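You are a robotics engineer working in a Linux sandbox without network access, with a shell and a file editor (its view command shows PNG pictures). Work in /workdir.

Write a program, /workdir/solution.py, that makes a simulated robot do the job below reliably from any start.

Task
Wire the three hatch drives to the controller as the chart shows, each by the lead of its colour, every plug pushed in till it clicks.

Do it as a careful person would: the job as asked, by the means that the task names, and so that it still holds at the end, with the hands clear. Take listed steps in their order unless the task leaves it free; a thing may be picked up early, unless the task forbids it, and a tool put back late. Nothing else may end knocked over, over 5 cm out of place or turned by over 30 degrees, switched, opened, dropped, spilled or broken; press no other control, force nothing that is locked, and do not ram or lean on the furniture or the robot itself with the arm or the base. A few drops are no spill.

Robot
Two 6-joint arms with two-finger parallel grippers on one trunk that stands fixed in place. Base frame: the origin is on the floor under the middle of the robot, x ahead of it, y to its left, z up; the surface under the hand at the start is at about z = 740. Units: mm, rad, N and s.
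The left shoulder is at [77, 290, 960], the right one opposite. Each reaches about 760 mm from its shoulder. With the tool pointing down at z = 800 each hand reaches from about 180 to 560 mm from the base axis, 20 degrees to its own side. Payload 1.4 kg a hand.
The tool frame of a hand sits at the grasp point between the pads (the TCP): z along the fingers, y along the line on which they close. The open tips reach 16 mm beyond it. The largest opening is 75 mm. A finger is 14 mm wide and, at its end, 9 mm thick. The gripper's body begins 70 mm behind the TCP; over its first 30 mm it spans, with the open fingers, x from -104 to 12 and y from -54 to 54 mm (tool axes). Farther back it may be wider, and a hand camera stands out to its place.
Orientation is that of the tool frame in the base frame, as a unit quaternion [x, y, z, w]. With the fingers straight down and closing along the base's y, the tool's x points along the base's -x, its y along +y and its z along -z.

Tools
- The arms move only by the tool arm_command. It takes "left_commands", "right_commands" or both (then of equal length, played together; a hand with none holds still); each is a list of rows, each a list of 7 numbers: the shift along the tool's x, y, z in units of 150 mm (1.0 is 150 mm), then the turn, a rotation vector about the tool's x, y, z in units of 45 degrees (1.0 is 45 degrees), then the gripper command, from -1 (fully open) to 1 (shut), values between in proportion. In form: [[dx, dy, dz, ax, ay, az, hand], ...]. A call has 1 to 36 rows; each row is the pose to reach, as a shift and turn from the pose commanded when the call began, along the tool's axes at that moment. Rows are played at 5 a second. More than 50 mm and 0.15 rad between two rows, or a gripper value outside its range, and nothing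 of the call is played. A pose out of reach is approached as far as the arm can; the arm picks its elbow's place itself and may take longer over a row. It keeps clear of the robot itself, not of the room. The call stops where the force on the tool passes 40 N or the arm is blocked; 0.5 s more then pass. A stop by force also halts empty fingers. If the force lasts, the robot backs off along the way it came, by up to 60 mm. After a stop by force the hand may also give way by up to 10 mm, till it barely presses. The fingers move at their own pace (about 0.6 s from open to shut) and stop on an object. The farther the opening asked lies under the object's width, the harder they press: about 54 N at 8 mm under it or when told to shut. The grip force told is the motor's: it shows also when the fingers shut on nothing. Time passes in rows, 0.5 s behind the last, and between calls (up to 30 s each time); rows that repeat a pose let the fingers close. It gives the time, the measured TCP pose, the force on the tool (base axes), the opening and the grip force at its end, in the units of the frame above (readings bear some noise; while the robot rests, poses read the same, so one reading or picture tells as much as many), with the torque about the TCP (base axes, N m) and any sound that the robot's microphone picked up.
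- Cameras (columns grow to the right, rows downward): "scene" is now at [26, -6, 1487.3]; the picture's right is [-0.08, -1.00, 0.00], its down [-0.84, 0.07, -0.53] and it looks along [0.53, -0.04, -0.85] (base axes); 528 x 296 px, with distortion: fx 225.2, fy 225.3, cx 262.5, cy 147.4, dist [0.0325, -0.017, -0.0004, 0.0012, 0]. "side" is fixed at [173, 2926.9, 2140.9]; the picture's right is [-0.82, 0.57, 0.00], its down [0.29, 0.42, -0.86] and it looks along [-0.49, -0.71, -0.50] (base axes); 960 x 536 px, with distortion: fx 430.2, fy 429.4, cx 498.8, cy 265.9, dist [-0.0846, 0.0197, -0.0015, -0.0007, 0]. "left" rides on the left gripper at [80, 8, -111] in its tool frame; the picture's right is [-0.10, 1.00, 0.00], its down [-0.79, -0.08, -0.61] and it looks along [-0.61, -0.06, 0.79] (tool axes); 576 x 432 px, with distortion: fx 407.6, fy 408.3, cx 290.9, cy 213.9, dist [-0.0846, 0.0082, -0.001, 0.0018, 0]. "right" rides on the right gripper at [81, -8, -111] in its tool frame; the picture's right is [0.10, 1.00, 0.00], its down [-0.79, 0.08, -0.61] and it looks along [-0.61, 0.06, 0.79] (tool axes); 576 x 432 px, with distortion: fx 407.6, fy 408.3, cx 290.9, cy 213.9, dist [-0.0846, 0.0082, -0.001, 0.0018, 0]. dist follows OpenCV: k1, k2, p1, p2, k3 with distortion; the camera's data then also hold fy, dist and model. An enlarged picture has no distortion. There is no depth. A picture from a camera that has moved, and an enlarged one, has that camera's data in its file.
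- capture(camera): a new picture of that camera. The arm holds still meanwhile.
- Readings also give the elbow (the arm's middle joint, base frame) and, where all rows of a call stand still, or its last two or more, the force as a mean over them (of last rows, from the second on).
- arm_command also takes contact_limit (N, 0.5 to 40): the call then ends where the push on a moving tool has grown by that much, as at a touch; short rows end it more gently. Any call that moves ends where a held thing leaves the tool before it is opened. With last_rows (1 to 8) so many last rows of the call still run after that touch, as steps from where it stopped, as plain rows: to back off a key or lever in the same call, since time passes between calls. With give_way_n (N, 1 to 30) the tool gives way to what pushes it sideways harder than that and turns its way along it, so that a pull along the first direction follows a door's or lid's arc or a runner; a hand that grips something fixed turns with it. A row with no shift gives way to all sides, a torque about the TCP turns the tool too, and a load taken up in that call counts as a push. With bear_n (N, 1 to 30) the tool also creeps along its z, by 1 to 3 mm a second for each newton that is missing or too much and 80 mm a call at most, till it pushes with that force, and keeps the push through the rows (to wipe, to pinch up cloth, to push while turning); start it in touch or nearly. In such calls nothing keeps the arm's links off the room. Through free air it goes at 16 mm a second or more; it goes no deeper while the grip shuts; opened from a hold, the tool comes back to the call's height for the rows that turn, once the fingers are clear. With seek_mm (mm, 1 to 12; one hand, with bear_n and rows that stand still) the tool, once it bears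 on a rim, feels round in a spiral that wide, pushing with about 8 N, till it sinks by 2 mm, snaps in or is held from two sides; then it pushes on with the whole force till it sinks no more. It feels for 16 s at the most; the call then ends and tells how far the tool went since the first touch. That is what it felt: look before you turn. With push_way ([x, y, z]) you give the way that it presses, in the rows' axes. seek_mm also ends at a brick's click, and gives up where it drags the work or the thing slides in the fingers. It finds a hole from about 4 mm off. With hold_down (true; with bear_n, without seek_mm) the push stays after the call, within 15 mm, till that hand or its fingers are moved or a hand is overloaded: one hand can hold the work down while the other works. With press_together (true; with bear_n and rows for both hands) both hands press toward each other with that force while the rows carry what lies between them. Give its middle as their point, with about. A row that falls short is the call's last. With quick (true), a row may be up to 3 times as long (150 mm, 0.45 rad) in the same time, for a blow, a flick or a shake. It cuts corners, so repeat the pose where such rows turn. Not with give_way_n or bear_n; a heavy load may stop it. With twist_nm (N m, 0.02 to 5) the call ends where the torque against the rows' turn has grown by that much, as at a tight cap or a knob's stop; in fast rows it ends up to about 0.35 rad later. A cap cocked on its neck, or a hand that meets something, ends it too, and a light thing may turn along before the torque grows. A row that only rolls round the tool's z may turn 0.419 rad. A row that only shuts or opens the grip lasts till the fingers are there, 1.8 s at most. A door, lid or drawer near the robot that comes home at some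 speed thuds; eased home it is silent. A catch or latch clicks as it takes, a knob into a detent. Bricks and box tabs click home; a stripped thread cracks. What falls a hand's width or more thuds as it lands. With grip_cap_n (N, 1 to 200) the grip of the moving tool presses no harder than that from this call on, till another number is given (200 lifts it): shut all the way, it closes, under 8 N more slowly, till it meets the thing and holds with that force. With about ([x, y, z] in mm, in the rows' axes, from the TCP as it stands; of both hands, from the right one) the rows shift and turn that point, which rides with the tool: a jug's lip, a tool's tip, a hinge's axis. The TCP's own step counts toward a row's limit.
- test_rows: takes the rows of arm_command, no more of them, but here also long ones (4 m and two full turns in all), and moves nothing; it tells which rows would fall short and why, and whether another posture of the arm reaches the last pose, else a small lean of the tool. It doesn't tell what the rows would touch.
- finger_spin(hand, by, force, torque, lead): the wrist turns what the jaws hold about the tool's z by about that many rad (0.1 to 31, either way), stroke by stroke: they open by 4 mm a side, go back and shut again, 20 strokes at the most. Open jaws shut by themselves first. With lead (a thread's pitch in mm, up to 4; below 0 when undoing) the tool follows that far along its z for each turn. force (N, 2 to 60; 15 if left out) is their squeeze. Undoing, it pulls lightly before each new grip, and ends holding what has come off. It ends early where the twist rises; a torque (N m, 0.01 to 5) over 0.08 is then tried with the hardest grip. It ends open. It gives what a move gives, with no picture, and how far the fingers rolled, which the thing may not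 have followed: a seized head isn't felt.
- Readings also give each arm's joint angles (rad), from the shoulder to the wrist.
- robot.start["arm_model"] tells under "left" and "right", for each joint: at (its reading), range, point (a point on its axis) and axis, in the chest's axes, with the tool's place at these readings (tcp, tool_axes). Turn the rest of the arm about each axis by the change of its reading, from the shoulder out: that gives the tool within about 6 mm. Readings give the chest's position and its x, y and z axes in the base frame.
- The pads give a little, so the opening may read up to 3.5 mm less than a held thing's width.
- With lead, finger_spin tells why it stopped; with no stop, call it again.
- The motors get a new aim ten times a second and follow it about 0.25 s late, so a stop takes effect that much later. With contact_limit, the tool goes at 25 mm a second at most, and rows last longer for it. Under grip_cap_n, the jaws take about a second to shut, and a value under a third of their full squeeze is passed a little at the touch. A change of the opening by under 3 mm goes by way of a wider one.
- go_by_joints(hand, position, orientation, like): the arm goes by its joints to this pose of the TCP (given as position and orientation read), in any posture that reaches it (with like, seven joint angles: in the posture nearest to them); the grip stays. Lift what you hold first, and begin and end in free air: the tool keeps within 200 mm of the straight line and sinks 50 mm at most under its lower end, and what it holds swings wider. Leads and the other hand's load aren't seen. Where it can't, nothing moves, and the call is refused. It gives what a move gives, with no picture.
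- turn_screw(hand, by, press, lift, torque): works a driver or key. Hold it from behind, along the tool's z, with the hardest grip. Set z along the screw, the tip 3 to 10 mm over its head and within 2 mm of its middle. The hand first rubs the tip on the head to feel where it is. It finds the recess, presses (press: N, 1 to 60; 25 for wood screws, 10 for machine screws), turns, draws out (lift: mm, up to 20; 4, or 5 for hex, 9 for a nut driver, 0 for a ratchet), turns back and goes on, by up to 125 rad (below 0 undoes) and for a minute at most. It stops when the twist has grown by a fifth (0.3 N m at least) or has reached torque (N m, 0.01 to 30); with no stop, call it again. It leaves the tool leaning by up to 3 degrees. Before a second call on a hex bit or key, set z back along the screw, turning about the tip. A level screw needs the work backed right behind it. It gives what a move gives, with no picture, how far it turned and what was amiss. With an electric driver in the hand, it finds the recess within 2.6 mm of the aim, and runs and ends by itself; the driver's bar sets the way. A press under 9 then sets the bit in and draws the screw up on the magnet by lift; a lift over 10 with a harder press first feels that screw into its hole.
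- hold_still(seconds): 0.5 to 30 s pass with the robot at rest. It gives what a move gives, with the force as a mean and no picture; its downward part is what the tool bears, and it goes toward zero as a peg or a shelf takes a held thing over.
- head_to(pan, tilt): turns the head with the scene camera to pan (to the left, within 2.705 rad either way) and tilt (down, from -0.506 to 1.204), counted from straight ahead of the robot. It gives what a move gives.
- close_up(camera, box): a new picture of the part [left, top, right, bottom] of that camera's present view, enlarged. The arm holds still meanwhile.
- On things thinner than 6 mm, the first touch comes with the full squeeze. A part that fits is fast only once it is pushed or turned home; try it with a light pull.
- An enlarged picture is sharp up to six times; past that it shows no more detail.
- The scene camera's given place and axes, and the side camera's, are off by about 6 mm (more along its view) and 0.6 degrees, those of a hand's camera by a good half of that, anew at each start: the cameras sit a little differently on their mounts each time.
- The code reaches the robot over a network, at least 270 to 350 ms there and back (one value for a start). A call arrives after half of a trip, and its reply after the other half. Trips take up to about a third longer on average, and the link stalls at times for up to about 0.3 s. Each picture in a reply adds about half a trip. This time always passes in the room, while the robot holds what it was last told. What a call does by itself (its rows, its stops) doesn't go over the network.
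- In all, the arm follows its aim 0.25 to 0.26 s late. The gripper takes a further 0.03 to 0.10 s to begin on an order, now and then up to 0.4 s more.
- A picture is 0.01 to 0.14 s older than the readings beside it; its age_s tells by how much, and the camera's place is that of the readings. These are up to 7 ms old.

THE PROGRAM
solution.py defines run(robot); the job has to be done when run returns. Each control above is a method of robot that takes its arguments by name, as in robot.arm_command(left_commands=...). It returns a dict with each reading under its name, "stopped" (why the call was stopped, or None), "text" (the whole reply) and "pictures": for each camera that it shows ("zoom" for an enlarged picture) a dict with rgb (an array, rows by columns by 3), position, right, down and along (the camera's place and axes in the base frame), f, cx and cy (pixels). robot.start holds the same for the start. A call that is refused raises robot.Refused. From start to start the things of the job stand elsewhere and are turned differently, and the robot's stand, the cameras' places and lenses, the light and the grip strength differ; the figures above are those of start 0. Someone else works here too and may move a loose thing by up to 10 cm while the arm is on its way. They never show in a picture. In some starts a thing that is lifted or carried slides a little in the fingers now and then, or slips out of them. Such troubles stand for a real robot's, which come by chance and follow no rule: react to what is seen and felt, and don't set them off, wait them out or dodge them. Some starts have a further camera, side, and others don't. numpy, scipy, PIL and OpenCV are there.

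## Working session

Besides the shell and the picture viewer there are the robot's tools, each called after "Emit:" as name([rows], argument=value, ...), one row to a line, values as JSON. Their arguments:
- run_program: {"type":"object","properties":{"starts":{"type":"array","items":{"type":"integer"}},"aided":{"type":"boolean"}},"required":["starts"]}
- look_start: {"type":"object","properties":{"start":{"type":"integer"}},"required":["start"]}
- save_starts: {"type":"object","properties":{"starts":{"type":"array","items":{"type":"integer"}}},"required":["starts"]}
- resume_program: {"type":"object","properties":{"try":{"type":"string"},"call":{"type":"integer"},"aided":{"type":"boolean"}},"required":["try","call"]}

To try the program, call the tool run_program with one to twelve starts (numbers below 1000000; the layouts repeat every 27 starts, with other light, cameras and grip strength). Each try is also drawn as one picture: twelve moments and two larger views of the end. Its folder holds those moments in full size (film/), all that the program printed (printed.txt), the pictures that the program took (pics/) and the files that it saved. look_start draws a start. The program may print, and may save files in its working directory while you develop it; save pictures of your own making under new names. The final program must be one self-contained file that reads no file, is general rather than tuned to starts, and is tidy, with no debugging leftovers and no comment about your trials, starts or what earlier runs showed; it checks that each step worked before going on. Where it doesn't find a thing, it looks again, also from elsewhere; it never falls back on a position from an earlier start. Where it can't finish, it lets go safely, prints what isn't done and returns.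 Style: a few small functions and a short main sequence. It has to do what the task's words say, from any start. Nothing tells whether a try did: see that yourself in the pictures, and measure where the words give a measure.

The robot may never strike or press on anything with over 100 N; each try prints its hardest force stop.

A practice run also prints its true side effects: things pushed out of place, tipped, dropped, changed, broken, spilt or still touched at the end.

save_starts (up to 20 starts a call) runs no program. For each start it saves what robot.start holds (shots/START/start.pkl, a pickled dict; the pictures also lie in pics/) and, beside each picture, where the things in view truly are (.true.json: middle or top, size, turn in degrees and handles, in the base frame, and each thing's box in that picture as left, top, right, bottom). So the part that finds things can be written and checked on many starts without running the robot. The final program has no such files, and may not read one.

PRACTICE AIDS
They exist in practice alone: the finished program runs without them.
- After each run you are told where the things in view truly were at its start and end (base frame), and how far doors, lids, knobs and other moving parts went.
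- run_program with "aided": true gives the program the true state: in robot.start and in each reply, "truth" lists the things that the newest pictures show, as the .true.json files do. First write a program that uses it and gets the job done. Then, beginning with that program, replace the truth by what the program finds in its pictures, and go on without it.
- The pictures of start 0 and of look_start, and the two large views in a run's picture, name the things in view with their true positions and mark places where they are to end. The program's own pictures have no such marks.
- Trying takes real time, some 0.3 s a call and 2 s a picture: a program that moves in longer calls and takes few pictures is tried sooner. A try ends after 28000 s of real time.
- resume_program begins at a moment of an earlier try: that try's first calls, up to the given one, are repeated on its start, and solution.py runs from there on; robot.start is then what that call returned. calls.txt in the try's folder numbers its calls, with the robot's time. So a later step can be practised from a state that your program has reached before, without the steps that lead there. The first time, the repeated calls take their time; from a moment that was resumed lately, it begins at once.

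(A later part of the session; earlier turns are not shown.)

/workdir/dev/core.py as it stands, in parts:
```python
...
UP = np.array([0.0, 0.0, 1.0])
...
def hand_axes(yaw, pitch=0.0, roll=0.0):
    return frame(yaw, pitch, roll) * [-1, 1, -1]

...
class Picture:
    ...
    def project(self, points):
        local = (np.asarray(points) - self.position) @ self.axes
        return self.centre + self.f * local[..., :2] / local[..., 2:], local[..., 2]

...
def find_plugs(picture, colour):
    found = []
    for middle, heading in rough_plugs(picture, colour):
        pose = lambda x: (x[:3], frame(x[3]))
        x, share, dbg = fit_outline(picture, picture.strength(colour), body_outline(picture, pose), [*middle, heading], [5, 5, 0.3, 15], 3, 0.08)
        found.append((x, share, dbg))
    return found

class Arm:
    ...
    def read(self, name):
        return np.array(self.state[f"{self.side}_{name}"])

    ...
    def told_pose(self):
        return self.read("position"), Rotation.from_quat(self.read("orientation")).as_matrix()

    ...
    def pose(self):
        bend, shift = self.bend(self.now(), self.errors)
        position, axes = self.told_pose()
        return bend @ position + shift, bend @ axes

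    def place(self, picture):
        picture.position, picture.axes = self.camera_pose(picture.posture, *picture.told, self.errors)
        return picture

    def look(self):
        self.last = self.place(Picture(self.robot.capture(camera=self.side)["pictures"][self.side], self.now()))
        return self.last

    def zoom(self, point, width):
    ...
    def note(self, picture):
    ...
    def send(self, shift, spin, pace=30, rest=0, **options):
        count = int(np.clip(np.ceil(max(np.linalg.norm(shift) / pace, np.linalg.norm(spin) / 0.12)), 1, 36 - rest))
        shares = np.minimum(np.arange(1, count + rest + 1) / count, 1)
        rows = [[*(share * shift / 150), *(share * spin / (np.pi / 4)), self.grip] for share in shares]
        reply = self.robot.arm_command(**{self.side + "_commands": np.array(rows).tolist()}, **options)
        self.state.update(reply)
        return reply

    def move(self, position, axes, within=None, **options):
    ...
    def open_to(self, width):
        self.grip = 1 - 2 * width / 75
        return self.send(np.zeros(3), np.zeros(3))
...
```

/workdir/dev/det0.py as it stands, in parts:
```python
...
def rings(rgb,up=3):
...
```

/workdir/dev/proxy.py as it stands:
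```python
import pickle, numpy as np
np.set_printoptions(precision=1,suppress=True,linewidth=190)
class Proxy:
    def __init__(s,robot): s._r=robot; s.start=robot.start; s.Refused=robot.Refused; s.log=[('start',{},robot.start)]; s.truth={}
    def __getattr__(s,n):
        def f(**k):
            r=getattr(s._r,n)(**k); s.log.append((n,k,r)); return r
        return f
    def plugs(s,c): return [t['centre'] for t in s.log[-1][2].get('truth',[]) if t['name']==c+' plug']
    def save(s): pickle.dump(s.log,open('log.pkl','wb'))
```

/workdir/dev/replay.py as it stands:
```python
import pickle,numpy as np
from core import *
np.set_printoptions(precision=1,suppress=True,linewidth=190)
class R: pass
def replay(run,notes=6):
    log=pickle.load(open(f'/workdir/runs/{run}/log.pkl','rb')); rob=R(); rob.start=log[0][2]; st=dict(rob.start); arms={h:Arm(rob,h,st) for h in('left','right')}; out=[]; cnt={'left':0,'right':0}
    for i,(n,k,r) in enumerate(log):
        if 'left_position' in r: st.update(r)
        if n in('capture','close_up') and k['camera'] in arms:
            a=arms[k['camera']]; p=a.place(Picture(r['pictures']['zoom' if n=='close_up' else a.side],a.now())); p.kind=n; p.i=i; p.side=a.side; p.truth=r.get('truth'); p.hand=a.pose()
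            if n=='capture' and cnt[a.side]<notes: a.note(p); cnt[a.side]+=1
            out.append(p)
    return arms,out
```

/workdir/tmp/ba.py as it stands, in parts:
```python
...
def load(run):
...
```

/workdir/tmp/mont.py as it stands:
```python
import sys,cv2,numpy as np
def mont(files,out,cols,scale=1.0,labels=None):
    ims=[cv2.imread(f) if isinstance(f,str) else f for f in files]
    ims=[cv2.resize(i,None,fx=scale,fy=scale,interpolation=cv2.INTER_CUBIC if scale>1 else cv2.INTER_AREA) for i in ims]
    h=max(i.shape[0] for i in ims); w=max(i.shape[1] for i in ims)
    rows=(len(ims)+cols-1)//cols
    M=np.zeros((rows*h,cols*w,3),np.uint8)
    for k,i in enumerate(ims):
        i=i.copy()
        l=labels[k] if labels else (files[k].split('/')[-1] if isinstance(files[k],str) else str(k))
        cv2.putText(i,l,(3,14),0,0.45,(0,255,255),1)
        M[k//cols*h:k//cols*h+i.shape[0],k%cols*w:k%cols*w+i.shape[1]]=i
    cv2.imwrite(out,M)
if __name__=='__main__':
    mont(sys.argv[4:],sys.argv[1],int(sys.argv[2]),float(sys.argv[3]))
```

View /workdir/runs/010_start0/film.png

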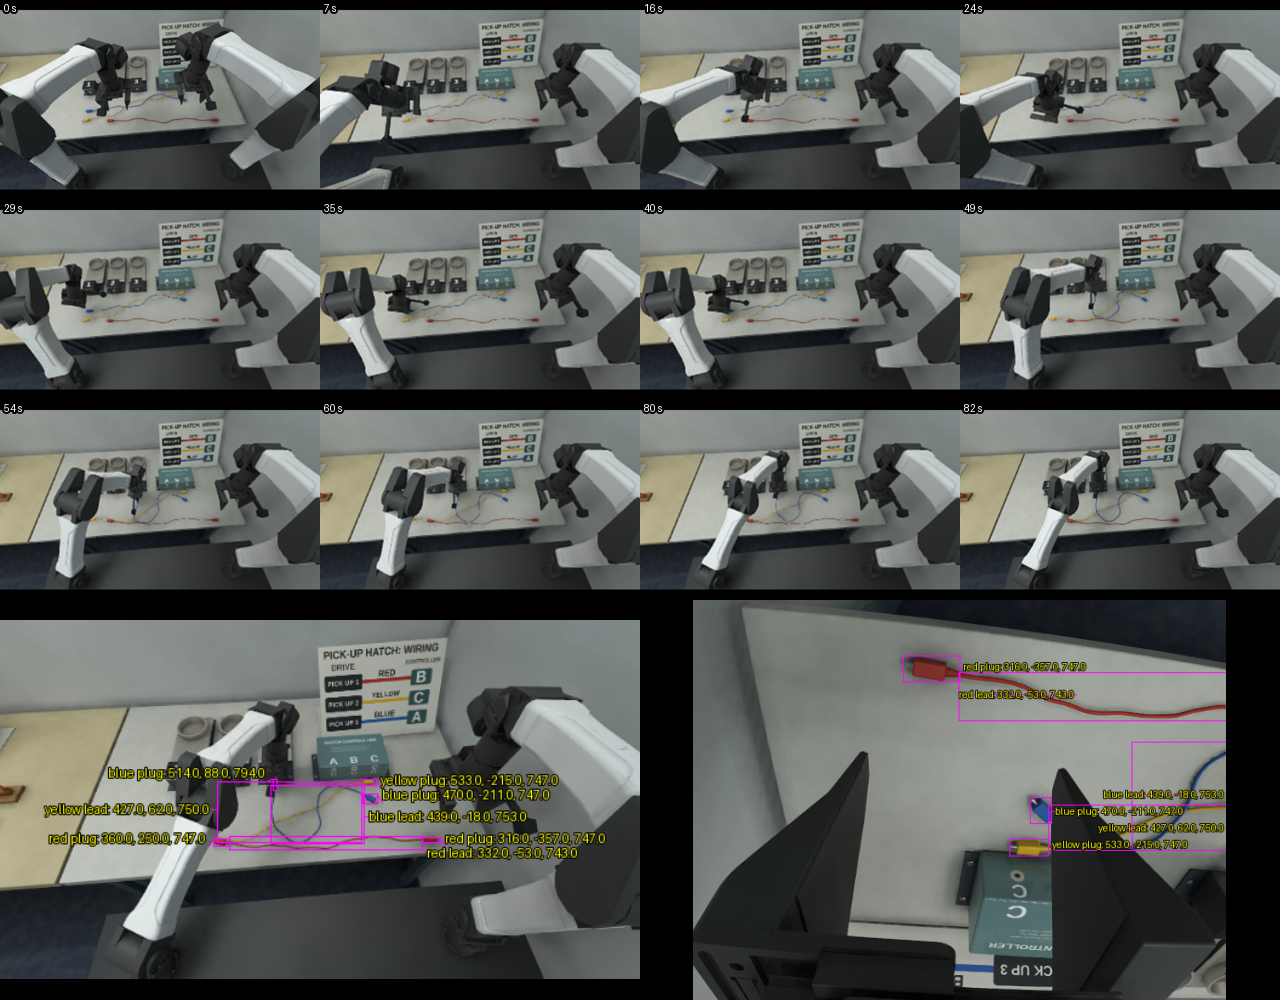

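```bash
cd /workdir && P=runs/010_start0/pics; python3 tmp/mont.py tmp/m.png 2 1 $P/059_left.png $P/060_zoom.png
cat > solution.py <<'E'
import sys; sys.path.insert(0,'/workdir/dev')
import core
from core import *
from proxy import Proxy
def run(robot):
    robot=Proxy(robot)
    try: go(robot)
    finally: robot.save()
def short(r): return ' | '.join(l for l in r['text'].split('\n') if not any(l.startswith(k) for k in('right','chest','head','left_el','left_joint','left_grip','left_ori','left joints')))
def go(robot):
    r=robot.hold_still(seconds=0.5)
    def mv(d,n=2,**k):
        nonlocal r
        R=Rotation.from_quat(r['left_orientation']).as_matrix(); s=R.T@d/150
        r=robot.arm_command(left_commands=[[*(s*(i+1)/n),0,0,0,1] for i in range(n)],**k)
        c=robot.close_up(camera='left',box=[200,100,400,250])
        print(d,short(r),robot.plugs('blue')[:1])
    mv([6,3.5,0])
    for i in range(14):
        mv([3,0,0])
    for i in range(8):
        mv([-4,0,0])
E
```

```text
(no output)
```

View /workdir/tmp/m.png

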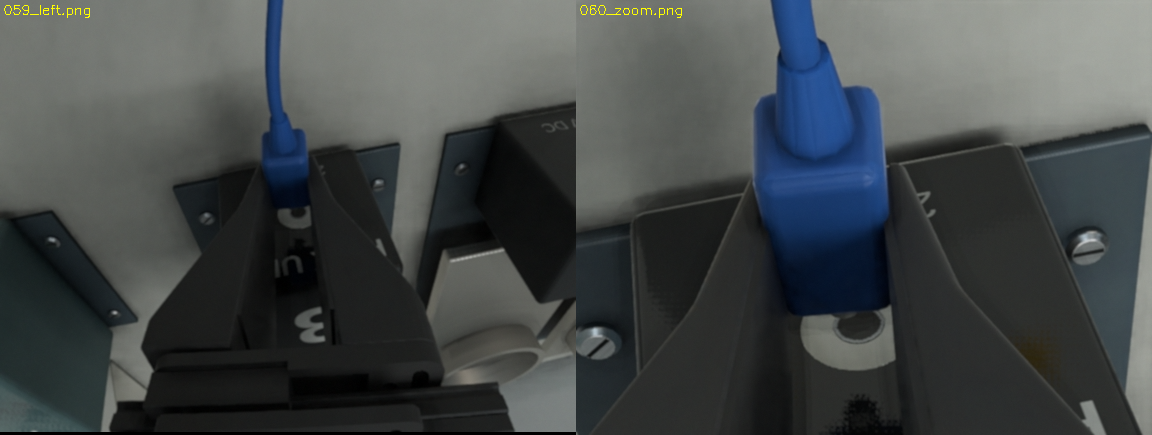

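Emit:
resume_program(try="009_start0", call=45, aided=true)

```text
start 0: the program ran to its end; ended at 99 s after 47 calls; force stops 0; side effects: hatch lead blue a is still touched; picture: runs/011_start0/film.png
truly, at the start (base frame, mm): red lead middle [342.0, -54.0, 743.0]; red plug middle [362.0, 249.0, 747.0], turned 169.0 degrees; red plug middle [316.0, -357.0, 747.0], turned -157.0 degrees; yellow lead middle [458.0, 101.0, 744.0]; yellow plug middle [377.0, 387.0, 747.0], turned 36.0 degrees; yellow plug middle [517.0, -192.0, 748.0], turned -86.0 degrees; blue lead middle [473.0, 86.0, 744.0]; blue plug middle [435.0, 380.0, 747.0], turned -47.0 degrees; blue plug middle [469.0, -198.0, 747.0], turned -85.0 degrees
truly, at the end (base frame, mm): red lead middle [332.0, -53.0, 743.0]; red plug middle [360.0, 250.0, 747.0], turned 15.0 degrees; red plug middle [316.0, -357.0, 747.0], turned 80.0 degrees; yellow lead middle [427.0, 62.0, 746.0]; yellow plug middle [533.0, -215.0, 747.0], turned -98.0 degrees; blue lead middle [440.0, -17.0, 748.0]; blue plug middle [518.0, 89.0, 781.0], turned 55.0 degrees; blue plug middle [470.0, -211.0, 747.0], turned -39.0 degrees
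90.0, 782.0]]
[3, 0, 0] time_s: 74.0 | left_position: [519.4, 83.3, 798.3] | left_force: [-9.3, 2.9, 3.9] | left_ft_torque: [-0.11, -0.28, -0.01] [[517.0, 90.0, 782.0]]
[3, 0, 0] time_s: 75.6 | left_position: [519.3, 83.5, 798.4] | left_force: [-10.9, 3.3, 4.3] | left_ft_torque: [-0.08, -0.29, 0.0] [[517.0, 90.0, 783.0]]
[3, 0, 0] time_s: 77.3 | left_position: [519.3, 83.7, 798.6] | left_force: [-10.2, 4.4, 2.9] | left_ft_torque: [-0.16, -0.31, -0.02] [[517.0, 90.0, 783.0]]
[3, 0, 0] time_s: 79.0 | left_position: [519.3, 83.7, 799.2] | left_force: [-8.2, 0.7, 4.1] | left_ft_torque: [-0.13, -0.31, -0.05] [[516.0, 91.0, 784.0]]
[3, 0, 0] time_s: 80.6 | left_position: [519.3, 83.9, 799.5] | left_force: [-9.1, 1.3, 5.4] | left_ft_torque: [-0.17, -0.34, -0.05] [[516.0, 91.0, 784.0]]
[3, 0, 0] time_s: 82.3 | left_position: [519.3, 84.2, 799.6] | left_force: [-12.2, 3.1, 5.3] | left_ft_torque: [-0.16, -0.42, -0.04] [[516.0, 91.0, 785.0]]
[3, 0, 0] time_s: 83.9 | left_position: [519.4, 84.5, 799.8] | left_force: [-13.2, 3.6, 5.6] | left_ft_torque: [-0.23, -0.45, -0.04] [[516.0, 91.0, 785.0]]
[3, 0, 0] time_s: 85.5 | left_position: [519.4, 84.7, 800.0] | left_force: [-13.5, 4.3, 5.5] | left_ft_torque: [-0.17, -0.43, -0.07] [[516.0, 91.0, 785.0]]
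[-4, 0, 0] time_s: 87.2 | left_position: [519.5, 84.3, 800.1] | left_force: [-3.6, -1.4, 7.6] | left_ft_torque: [-0.14, -0.25, -0.02] [[516.0, 91.0, 785.0]]
[-4, 0, 0] time_s: 88.8 | left_position: [519.5, 83.9, 799.7] | left_force: [-3.4, -2.2, 7.6] | left_ft_torque: [-0.04, -0.21, 0.05] [[516.0, 91.0, 785.0]]
[-4, 0, 0] time_s: 90.5 | left_position: [519.7, 83.3, 799.5] | left_force: [-3.2, -2.6, 6.9] | left_ft_torque: [-0.03, -0.18, 0.06] [[516.0, 90.0, 784.0]]
[-4, 0, 0] time_s: 92.1 | left_position: [519.7, 82.9, 799.2] | left_force: [-1.5, -0.9, 6.0] | left_ft_torque: [-0.03, -0.1, 0.08] [[516.0, 90.0, 784.0]]
[-4, 0, 0] time_s: 93.8 | left_position: [519.6, 82.5, 798.7] | left_force: [-1.2, -1.4, 5.7] | left_ft_torque: [-0.06, -0.09, 0.07] [[517.0, 90.0, 783.0]]
[-4, 0, 0] time_s: 95.5 | left_position: [519.5, 82.2, 798.4] | left_force: [-0.3, -0.8, 6.9] | left_ft_torque: [0.02, -0.15, 0.06] [[517.0, 89.0, 782.0]]
[-4, 0, 0] time_s: 97.1 | left_position: [519.6, 82.2, 798.3] | left_force: [0.0, -1.3, 5.2] | left_ft_torque: [0.08, -0.02, 0.05] [[517.0, 89.0, 782.0]]
[-4, 0, 0] time_s: 98.8 | left_position: [519.6, 81.9, 798.0] | left_force: [1.7, -3.7, 4.2] | left_ft_torque: [0.06, -0.08, 0.04] [[518.0, 89.0, 781.0]]
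```

```bash
cd /workdir && head -9 runs/011_start0/printed.txt; P=runs/011_start0/pics; python3 tmp/mont.py tmp/m.png 4 0.7 $(ls $P/*zoom.png | tail -23 | sed -n '1p;2p;3p;4p;5p;8p;15p;23p')
```

```text
[6, 3.5, 0] time_s: 62.3 | left_position: [517.3, 81.5, 798.0] | left_force: [-4.7, 1.9, 1.1] | left_ft_torque: [0.0, -0.04, 0.01] [[517.0, 89.0, 781.0]]
[3, 0, 0] time_s: 63.9 | left_position: [519.2, 82.0, 798.5] | left_force: [-4.4, 2.4, -0.3] | left_ft_torque: [0.01, -0.07, 0.06] [[519.0, 89.0, 781.0]]
[3, 0, 0] time_s: 65.7 | left_position: [519.4, 82.0, 798.1] | left_force: [-1.0, -0.5, -0.6] | left_ft_torque: [0.08, -0.04, 0.05] [[519.0, 89.0, 781.0]]
[3, 0, 0] time_s: 67.3 | left_position: [519.3, 82.1, 797.4] | left_force: [-4.2, 1.3, 1.2] | left_ft_torque: [0.02, -0.1, 0.07] [[518.0, 90.0, 781.0]]
[3, 0, 0] time_s: 69.0 | left_position: [519.4, 82.4, 797.4] | left_force: [-8.0, 2.4, 1.5] | left_ft_torque: [0.05, -0.2, 0.1] [[518.0, 90.0, 781.0]]
[3, 0, 0] time_s: 70.7 | left_position: [519.4, 82.9, 797.8] | left_force: [-7.2, 2.3, 3.0] | left_ft_torque: [-0.08, -0.27, 0.01] [[518.0, 90.0, 781.0]]
[3, 0, 0] time_s: 72.3 | left_position: [519.4, 83.0, 798.1] | left_force: [-8.2, 2.4, 1.6] | left_ft_torque: [-0.12, -0.24, -0.02] [[517.0, 90.0, 782.0]]
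[3, 0, 0] time_s: 74.0 | left_position: [519.4, 83.3, 798.3] | left_force: [-9.3, 2.9, 3.9] | left_ft_torque: [-0.11, -0.28, -0.01] [[517.0, 90.0, 782.0]]
[3, 0, 0] time_s: 75.6 | left_position: [519.3, 83.5, 798.4] | left_force: [-10.9, 3.3, 4.3] | left_ft_torque: [-0.08, -0.29, 0.0] [[517.0, 90.0, 783.0]]
```

View /workdir/tmp/m.png

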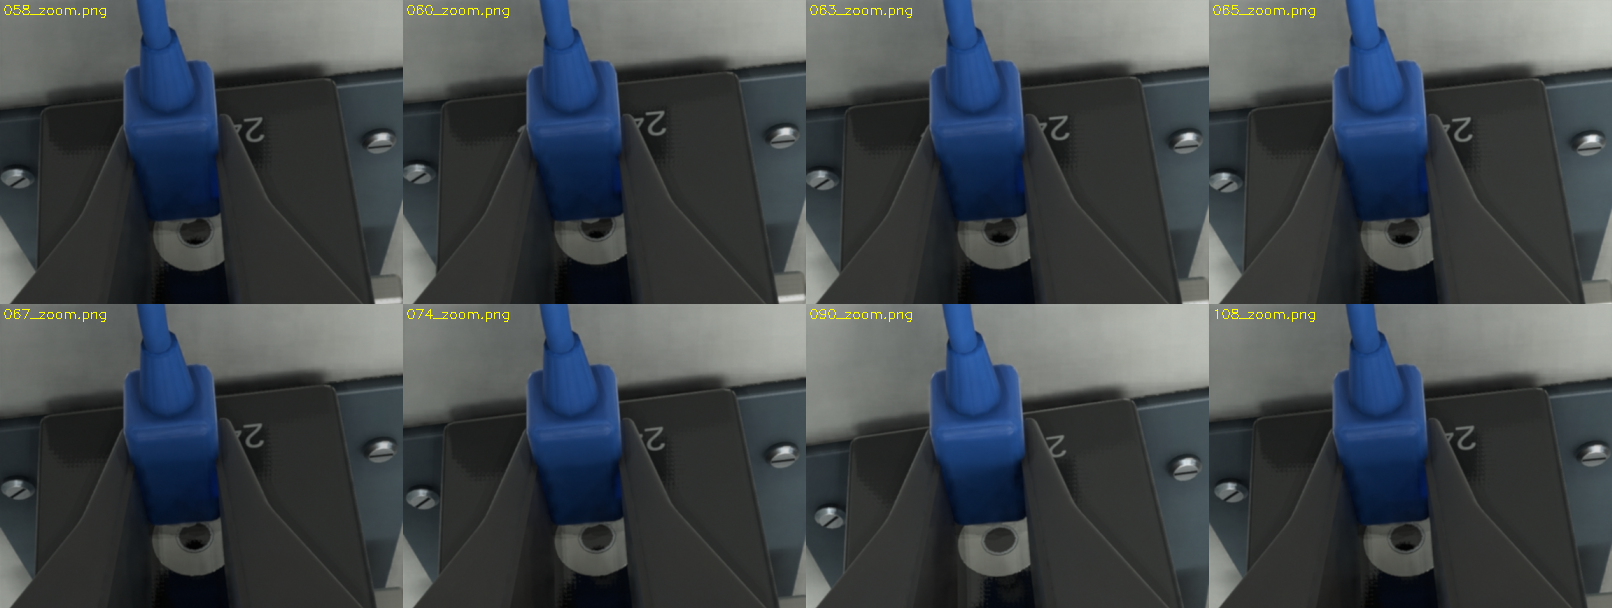

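```bash
cd /workdir && cat runs/011_start0/calls.txt | sed -n 45,60p; cat > solution.py <<'E'
import sys; sys.path.insert(0,'/workdir/dev')
import core,pickle
from core import *
from proxy import Proxy
def run(robot):
    robot=Proxy(robot)
    try: go(robot)
    finally: robot.save()
def go(robot):
    st=dict(robot.start); b=Arm(robot,'right',st)
    for p,yaw,pitch in(((400,-200,900),70,30),((440,-150,830),80,40)):
        b.move(np.array(p,float),hand_axes(yaw,pitch),within=4)
        r=robot.capture(camera='right'); print([t for t in r['truth'] if 'blue plug' in t['name']])
        pic=Picture(r['pictures']['right'],None); px=pic.project([525,90,810])[0]; print(px)
        px=np.clip(px,[96,72],[480,360])
        robot.close_up(camera='right',box=[int(v) for v in np.r_[px-[96,72],px+[96,72]]])
E
```

```text
45 59.6 s close_up
46 61.1 s hold_still
47 62.3 s arm_command
48 62.6 s close_up
49 63.9 s arm_command
50 64.2 s close_up
51 65.7 s arm_command
52 66.0 s close_up
53 67.3 s arm_command
54 67.6 s close_up
55 69.0 s arm_command
56 69.3 s close_up
57 70.7 s arm_command
58 71.0 s close_up
59 72.3 s arm_command
60 72.6 s close_up
```

Emit:
resume_program(try="011_start0", call=56, aided=true)

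```text
start 0: the program ran to its end; ended at 76 s after 6 calls; force stops 0; side effects: hatch lead blue a is still touched; picture: runs/012_start0/film.png
truly, at the start (base frame, mm): red lead middle [342.0, -54.0, 743.0]; red plug middle [362.0, 249.0, 747.0], turned 169.0 degrees; red plug middle [316.0, -357.0, 747.0], turned -157.0 degrees; yellow lead middle [458.0, 101.0, 744.0]; yellow plug middle [377.0, 387.0, 747.0], turned 36.0 degrees; yellow plug middle [517.0, -192.0, 748.0], turned -86.0 degrees; blue lead middle [473.0, 86.0, 744.0]; blue plug middle [435.0, 380.0, 747.0], turned -47.0 degrees; blue plug middle [469.0, -198.0, 747.0], turned -85.0 degrees
truly, at the end (base frame, mm): red lead middle [332.0, -53.0, 743.0]; red plug middle [360.0, 250.0, 747.0], turned 156.0 degrees; red plug middle [316.0, -357.0, 747.0], turned 80.0 degrees; yellow lead middle [427.0, 62.0, 746.0]; yellow plug middle [381.0, 349.0, 747.0], turned -9.0 degrees; blue lead middle [440.0, -17.0, 748.0]; blue plug middle [518.0, 90.0, 781.0], turned 38.0 degrees; wiring chart middle [831.0, -287.0, 873.0], turned -88.0 degrees
[{'name': 'blue plug', 'centre': [518.0, 90.0, 781.0], 'size': [15.0, 15.0, 52.0], 'yaw': 38.0, 'tilt': 91, 'foot_top_z': [773.0, 789.0]}, {'name': 'blue plug', 'centre': [470.0, -211.0, 747.0], 'size': [15.0, 15.0, 52.0], 'yaw': -39.0, 'tilt': 90, 'foot_top_z': [740.0, 755.0]}]
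[259.1 242. ]
[{'name': 'blue plug', 'centre': [518.0, 90.0, 781.0], 'size': [15.0, 15.0, 52.0], 'yaw': 38.0, 'tilt': 91, 'foot_top_z': [773.0, 789.0]}, {'name': 'blue plug', 'centre': [470.0, -211.0, 747.0], 'size': [15.0, 15.0, 52.0], 'yaw': -39.0, 'tilt': 90, 'foot_top_z': [740.0, 755.0]}]
[228.3 235.9]
```

```bash
cd /workdir && P=runs/012_start0/pics; python3 tmp/mont.py tmp/m.png 2 1.3 $(ls $P/*.png | tail -4)
```

```text
(no output)
```

View /workdir/tmp/m.png

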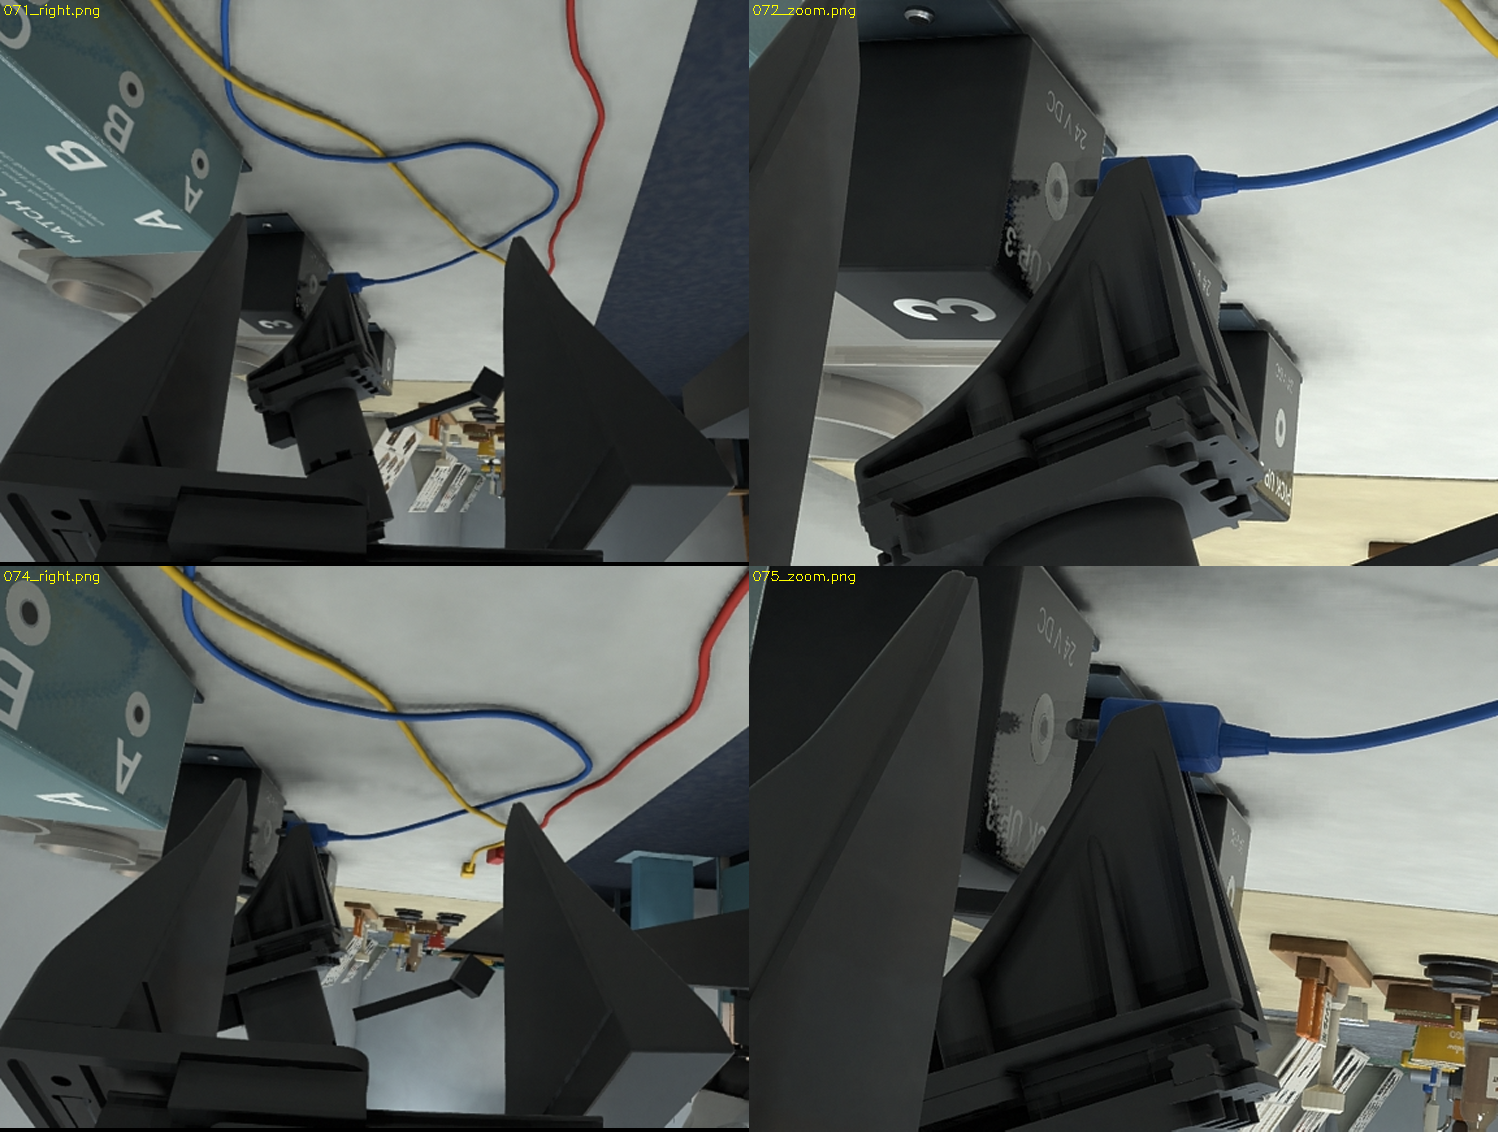

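```bash
cd /workdir && cat > tmp/fing.py <<'E'
import sys; sys.path.insert(0,'dev')
from replay import *
import cv2
arms,pics=replay('009_start0')
p=[q for q in pics if q.kind=='capture'][0]
# orthographic view of inner faces of both fingers in the tool frame (x,z), opening 75
log=pickle.load(open('runs/009_start0/log.pkl','rb'))
pos,ax=p.told; T=p.posture
st=[r for n,k,r in log[:p.i] if 'left_position' in r][-1]
P=np.array(st['left_position']); A=Rotation.from_quat(st['left_orientation']).as_matrix()
p.position,p.axes=p.told
out=[]
for y in(-37.5,37.5):
    X,Z=np.meshgrid(np.arange(-120,30,.25),np.arange(-80,30,.25))
    W=P+np.stack([X,X*0+y,Z],-1)@A.T
    px,_=p.project(W); im=cv2.remap(p.rgb,px[...,0].astype('f4'),px[...,1].astype('f4'),cv2.INTER_LINEAR)
    im=(255*(im/255.)**0.55).astype('u1')[...,::-1].copy()
    for x in range(-120,30,10): cv2.line(im,((x+120)*4,0),((x+120)*4,440),(0,120,0) if x else (0,0,255),1); cv2.putText(im,str(x),((x+120)*4,435),0,.35,(0,255,255))
    for z in range(-80,30,10): cv2.line(im,(0,(z+80)*4),(600,(z+80)*4),(0,120,0) if z else (0,0,255),1); cv2.putText(im,str(z),(0,(z+80)*4),0,.35,(0,255,255))
    out.append(im)
cv2.imwrite('tmp/m.png',np.hstack(out))
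E
python3 tmp/fing.py
```

```text
(no output)
```

View /workdir/tmp/m.png

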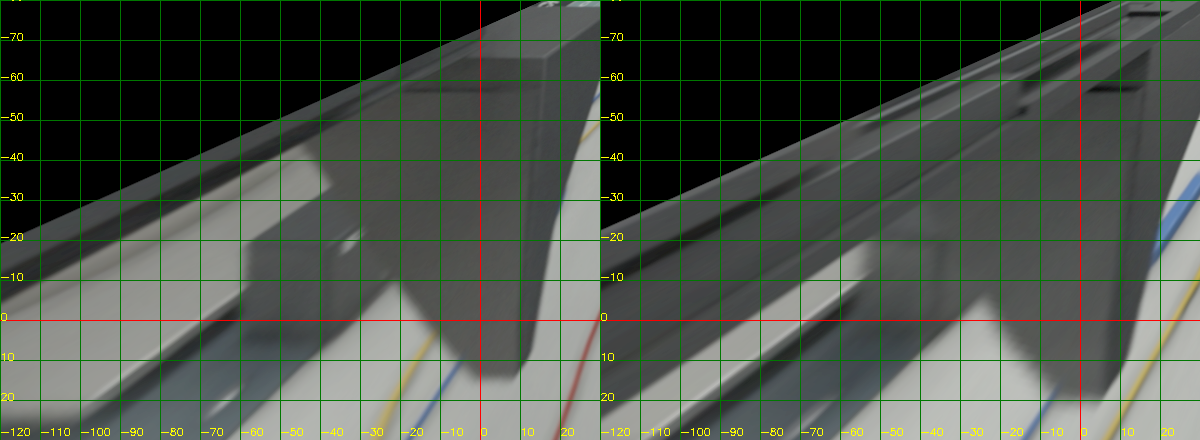

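```bash
cd /workdir && cat > tmp/face.py <<'E'
import sys; sys.path.insert(0,'dev')
from replay import *
import cv2
arms,pics=replay('006_start0',8)
out=[]
for side in('left','right'):
  a=arms[side]; rings=np.array([m[1] for m in a.marks if m[0]=='ring']); print(side,rings)
  X=np.median(rings[:,0])
  for p in [q for q in pics if q.side==side][1:6:4]+[q for q in pics if q.side==side][4:5]:
    a.place(p)
    Y,Z=np.meshgrid(np.arange(450,-330,-.5),np.arange(860,725,-.5))
    W=np.stack([Y*0+X,Y,Z],-1)
    px,_=p.project(W); im=cv2.remap(p.rgb,px[...,0].astype('f4'),px[...,1].astype('f4'),cv2.INTER_LINEAR)
    im=(255*(im/255.)**0.6).astype('u1')[...,::-1].copy()
    for z in range(740,860,20): cv2.line(im,(0,(860-z)*2),(1600,(860-z)*2),(0,160,0),1); cv2.putText(im,str(z),(0,(860-z)*2),0,.35,(0,255,255))
    for y in range(-300,450,50): cv2.putText(im,'|'+str(y),((450-y)*2,265),0,.35,(0,255,255))
    out.append(im)
cv2.imwrite('tmp/m.png',np.vstack(out[:2]+out[3:5]))
E
python3 tmp/face.py
```

```text
left [[ 546.7  232.4  781. ]
 [ 549.7 -114.   781. ]
 [ 546.5  380.7  781. ]
 [ 547.5   83.4  781. ]
 [ 551.6 -183.3  781. ]]
right [[ 554.3   91.1  781. ]
 [ 554.1 -230.5  781. ]
 [ 554.3 -165.2  781. ]
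 [ 554.2  -99.9  781. ]]
```

View /workdir/tmp/m.png

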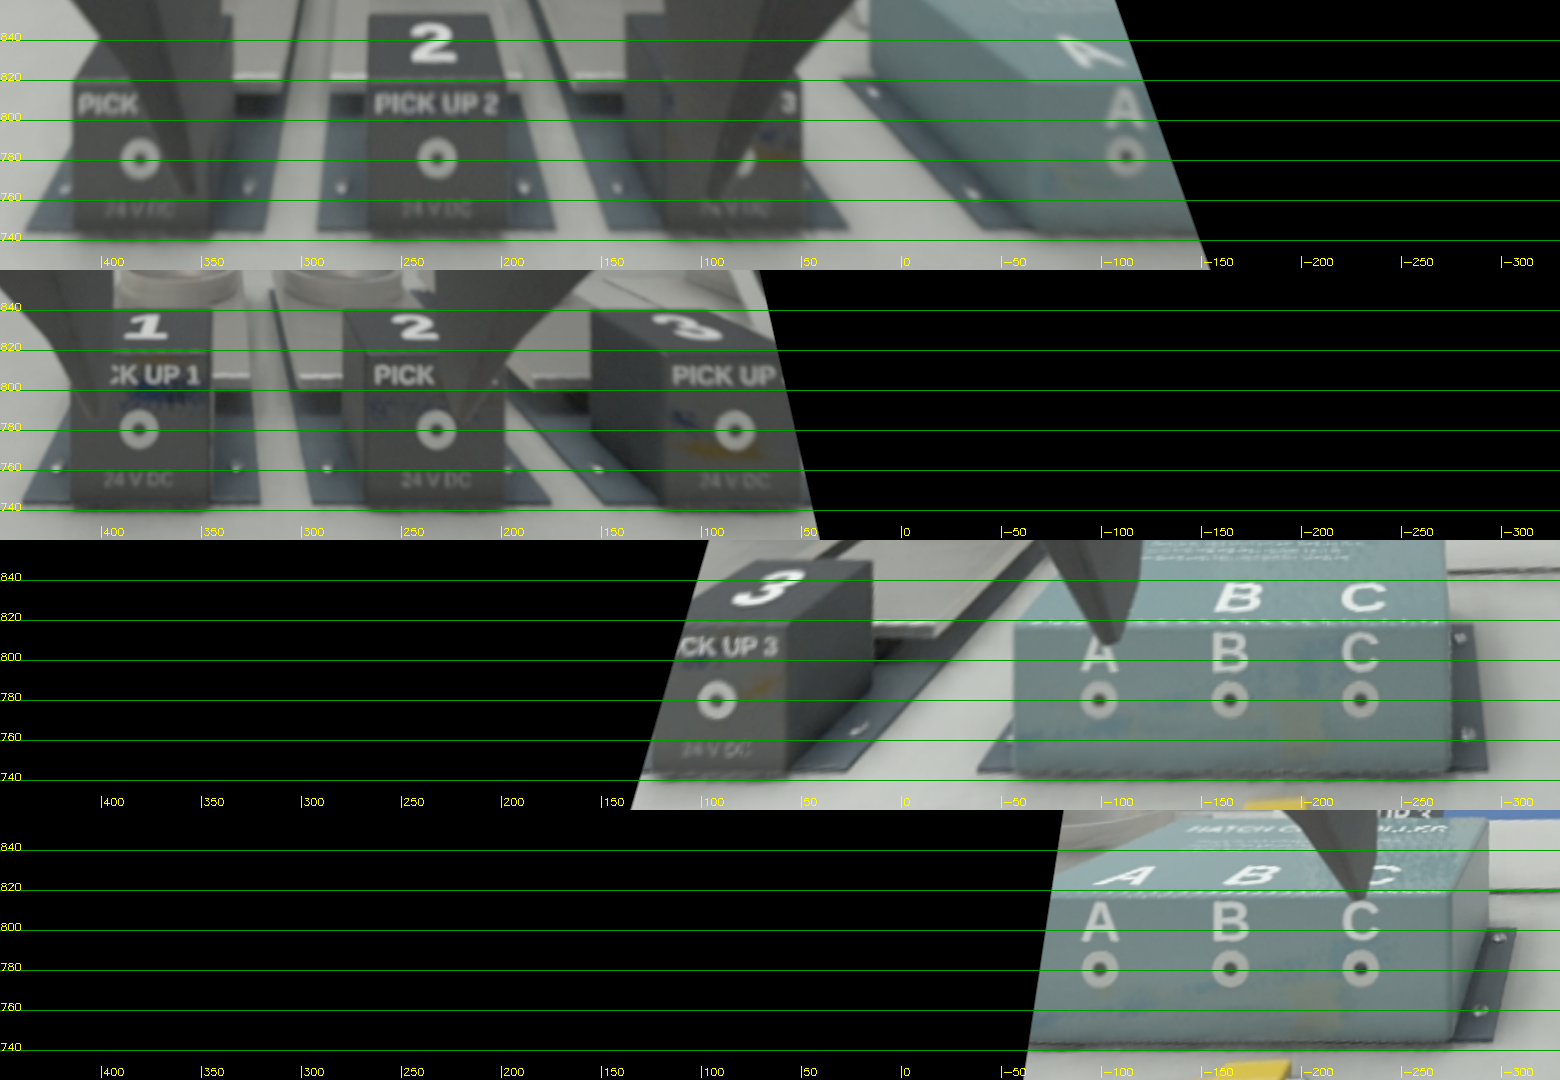

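```bash
cd /workdir && cat > solution.py <<'E'
import sys; sys.path.insert(0,'/workdir/dev')
import core
from core import *
from proxy import Proxy
core.BODY=np.array([15,7.1,7.1]); core.EDGE=2
def run(robot):
    robot=Proxy(robot)
    try: go(robot)
    finally: robot.save()
def short(r): return ' | '.join(l for l in r['text'].split('\n') if not any(l.startswith(k) for k in('right','chest','head','left_el','left_joint','left_grip','left_ori','left joints')))
def go(robot):
    st=dict(robot.start); a=Arm(robot,'left',st); b=Arm(robot,'right',st)
    b.move(np.array([280,-330,980.]),hand_axes(0,0))
    for p,yaw,pitch in[((290,250,990),0,0),((290,250,990),0,25),((300,330,950),35,5),((380,150,920),-10,25),((380,330,900),0,35),((330,250,900),80,20)]:
        a.move(np.array(p,float),hand_axes(yaw,pitch)); a.note(a.look())
    core.DEBUG=True
    m=[p for k,p in a.marks if k=='blue'][0]; sock=sorted([p for k,p in a.marks if k=='ring'],key=lambda p:-p[1])[2]
    P=38
    head=95; a.grip=1-2*32/75; G=np.array([6,0,16])-hand_axes(0,P).T@[-9,0,-4.5]; print(G)
    for h in(70,25):
        R=hand_axes(head,P); a.move(m-R@G+UP*h,R,within=2)
        z=a.zoom(m,70); (x,share,_),=find_plugs(z,'blue'); print('plug',x,share,robot.plugs('blue'))
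        m=x[:3]; head=x[3]
    a.look()
    R=hand_axes(head,P); a.move(m-R@G+UP*5,R,within=1,pace=8); a.zoom(m,70); a.move(m-R@G,R,pace=8); a.zoom(m,70); print('down',a.pose()[0],robot.plugs('blue'))
    r=a.open_to(0); print('shut',a.read('grip_width'),a.read('gripper_force')); a.zoom(m,70); print(robot.plugs('blue'))
    p,R=a.pose(); a.move(p+UP*70,R,pace=15); p,R=a.pose(); a.zoom(p+R@G,70); print('up',p+R@G,robot.plugs('blue'))
    R=hand_axes(0,P)
    a.move(sock-R@G+[-70,0,45],R,pace=15); a.look()
    for d in(70,50,36):
        a.move(sock-R@G+[-d,0,0],R,within=1.5,pace=10); a.look(); p,Q=a.pose(); a.zoom(sock+[-d/2,0,0],85); print('at',p+Q@G,robot.plugs('blue'))
    print([t for t in robot.log[-1][2]['truth'] if t['name']=='blue plug'][0],len(robot.log))
    def mv(d,n=2,**k):
        R=a.told_pose()[1]; r=a.send(np.array(d,float)@R,np.zeros(3),pace=2,**k)
        c=robot.close_up(camera='left',box=[200,100,400,250])
        print(np.round(d,1),short(r),robot.plugs('blue')[:1])
    for i in range(3): mv(np.array([520,90,781])-robot.plugs('blue')[0])
    for i in range(12): mv([3,0,0])
    for i in range(8): mv([-4,0,0])
E
```

```text
(no output)
```

Emit:
run_program(starts=[0], aided=true)

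```text
start 0: the program ran to its end; ended at 99 s after 93 calls; force stops 0; side effects: hatch lead blue a is still touched; picture: runs/013_start0/film.png
truly, at the start (base frame, mm): red lead middle [342.0, -54.0, 743.0]; red plug middle [362.0, 249.0, 747.0], turned 169.0 degrees; red plug middle [316.0, -357.0, 747.0], turned -157.0 degrees; yellow lead middle [458.0, 101.0, 744.0]; yellow plug middle [377.0, 387.0, 747.0], turned 36.0 degrees; yellow plug middle [517.0, -192.0, 748.0], turned -86.0 degrees; blue lead middle [473.0, 86.0, 744.0]; blue plug middle [435.0, 380.0, 747.0], turned -47.0 degrees; blue plug middle [469.0, -198.0, 747.0], turned -85.0 degrees
truly, at the end (base frame, mm): red lead middle [342.0, -54.0, 743.0]; red plug middle [362.0, 249.0, 747.0], turned 169.0 degrees; red plug middle [316.0, -357.0, 747.0], turned -157.0 degrees; yellow lead middle [461.0, 98.0, 744.0]; yellow plug middle [519.0, -198.0, 747.0], turned -105.0 degrees; blue lead middle [487.0, 33.0, 749.0]; blue plug middle [529.0, 90.0, 781.0], turned 30.0 degrees; blue plug middle [469.0, -202.0, 747.0], turned -16.0 degrees
orque: [-0.03, -0.09, 0.06] [[526.0, 90.0, 782.0]]
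[3 0 0] time_s: 73.7 | left_position: [511.8, 82.9, 804.9] | left_force: [-6.6, 1.8, 3.5] | left_ft_torque: [0.03, -0.11, 0.05] [[526.0, 90.0, 782.0]]
[3 0 0] time_s: 75.4 | left_position: [512.8, 83.2, 805.5] | left_force: [-7.4, 2.2, 3.3] | left_ft_torque: [0.01, -0.12, 0.06] [[527.0, 90.0, 783.0]]
[3 0 0] time_s: 77.0 | left_position: [513.1, 83.3, 805.5] | left_force: [-8.8, 2.5, 4.5] | left_ft_torque: [0.0, -0.14, 0.09] [[527.0, 90.0, 783.0]]
[3 0 0] time_s: 78.7 | left_position: [513.3, 83.4, 805.7] | left_force: [-9.5, 1.3, 5.4] | left_ft_torque: [0.04, -0.15, 0.05] [[527.0, 90.0, 783.0]]
[3 0 0] time_s: 80.4 | left_position: [514.8, 83.6, 805.7] | left_force: [-11.4, 3.1, 5.6] | left_ft_torque: [-0.05, -0.16, 0.11] [[528.0, 91.0, 783.0]]
[3 0 0] time_s: 82.0 | left_position: [515.5, 83.8, 805.8] | left_force: [-11.8, 2.6, 7.3] | left_ft_torque: [0.04, -0.15, 0.08] [[528.0, 91.0, 783.0]]
[3 0 0] time_s: 83.7 | left_position: [515.8, 83.7, 806.1] | left_force: [-11.2, 2.8, 6.2] | left_ft_torque: [0.01, -0.1, 0.06] [[529.0, 91.0, 784.0]]
[3 0 0] time_s: 85.3 | left_position: [516.4, 84.0, 806.0] | left_force: [-12.9, 2.5, 7.8] | left_ft_torque: [0.02, -0.17, 0.11] [[529.0, 91.0, 784.0]]
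[-4  0  0] time_s: 87.0 | left_position: [516.5, 83.8, 806.3] | left_force: [-6.1, 0.1, 8.7] | left_ft_torque: [0.04, -0.05, 0.1] [[529.0, 91.0, 784.0]]
[-4  0  0] time_s: 88.6 | left_position: [516.2, 83.7, 806.1] | left_force: [-4.9, -1.9, 8.3] | left_ft_torque: [0.11, -0.02, 0.02] [[529.0, 91.0, 783.0]]
[-4  0  0] time_s: 90.3 | left_position: [515.7, 83.7, 805.6] | left_force: [-5.1, -0.8, 9.9] | left_ft_torque: [0.06, -0.06, 0.0] [[529.0, 91.0, 783.0]]
[-4  0  0] time_s: 92.1 | left_position: [515.3, 83.6, 805.6] | left_force: [-2.2, -0.9, 6.4] | left_ft_torque: [0.06, -0.02, -0.05] [[529.0, 91.0, 783.0]]
[-4  0  0] time_s: 93.8 | left_position: [514.8, 83.1, 805.3] | left_force: [-0.8, -0.8, 5.6] | left_ft_torque: [0.04, -0.05, -0.05] [[529.0, 91.0, 782.0]]
[-4  0  0] time_s: 95.5 | left_position: [514.4, 82.7, 805.1] | left_force: [-0.6, -1.4, 4.0] | left_ft_torque: [0.03, -0.01, -0.03] [[529.0, 91.0, 782.0]]
[-4  0  0] time_s: 97.1 | left_position: [513.5, 81.5, 804.9] | left_force: [0.3, -1.8, 3.8] | left_ft_torque: [0.04, 0.01, -0.03] [[529.0, 90.0, 782.0]]
[-4  0  0] time_s: 98.8 | left_position: [512.6, 80.5, 804.7] | left_force: [1.8, -0.8, 2.6] | left_ft_torque: [0.04, 0.05, -0.04] [[529.0, 90.0, 781.0]]
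```

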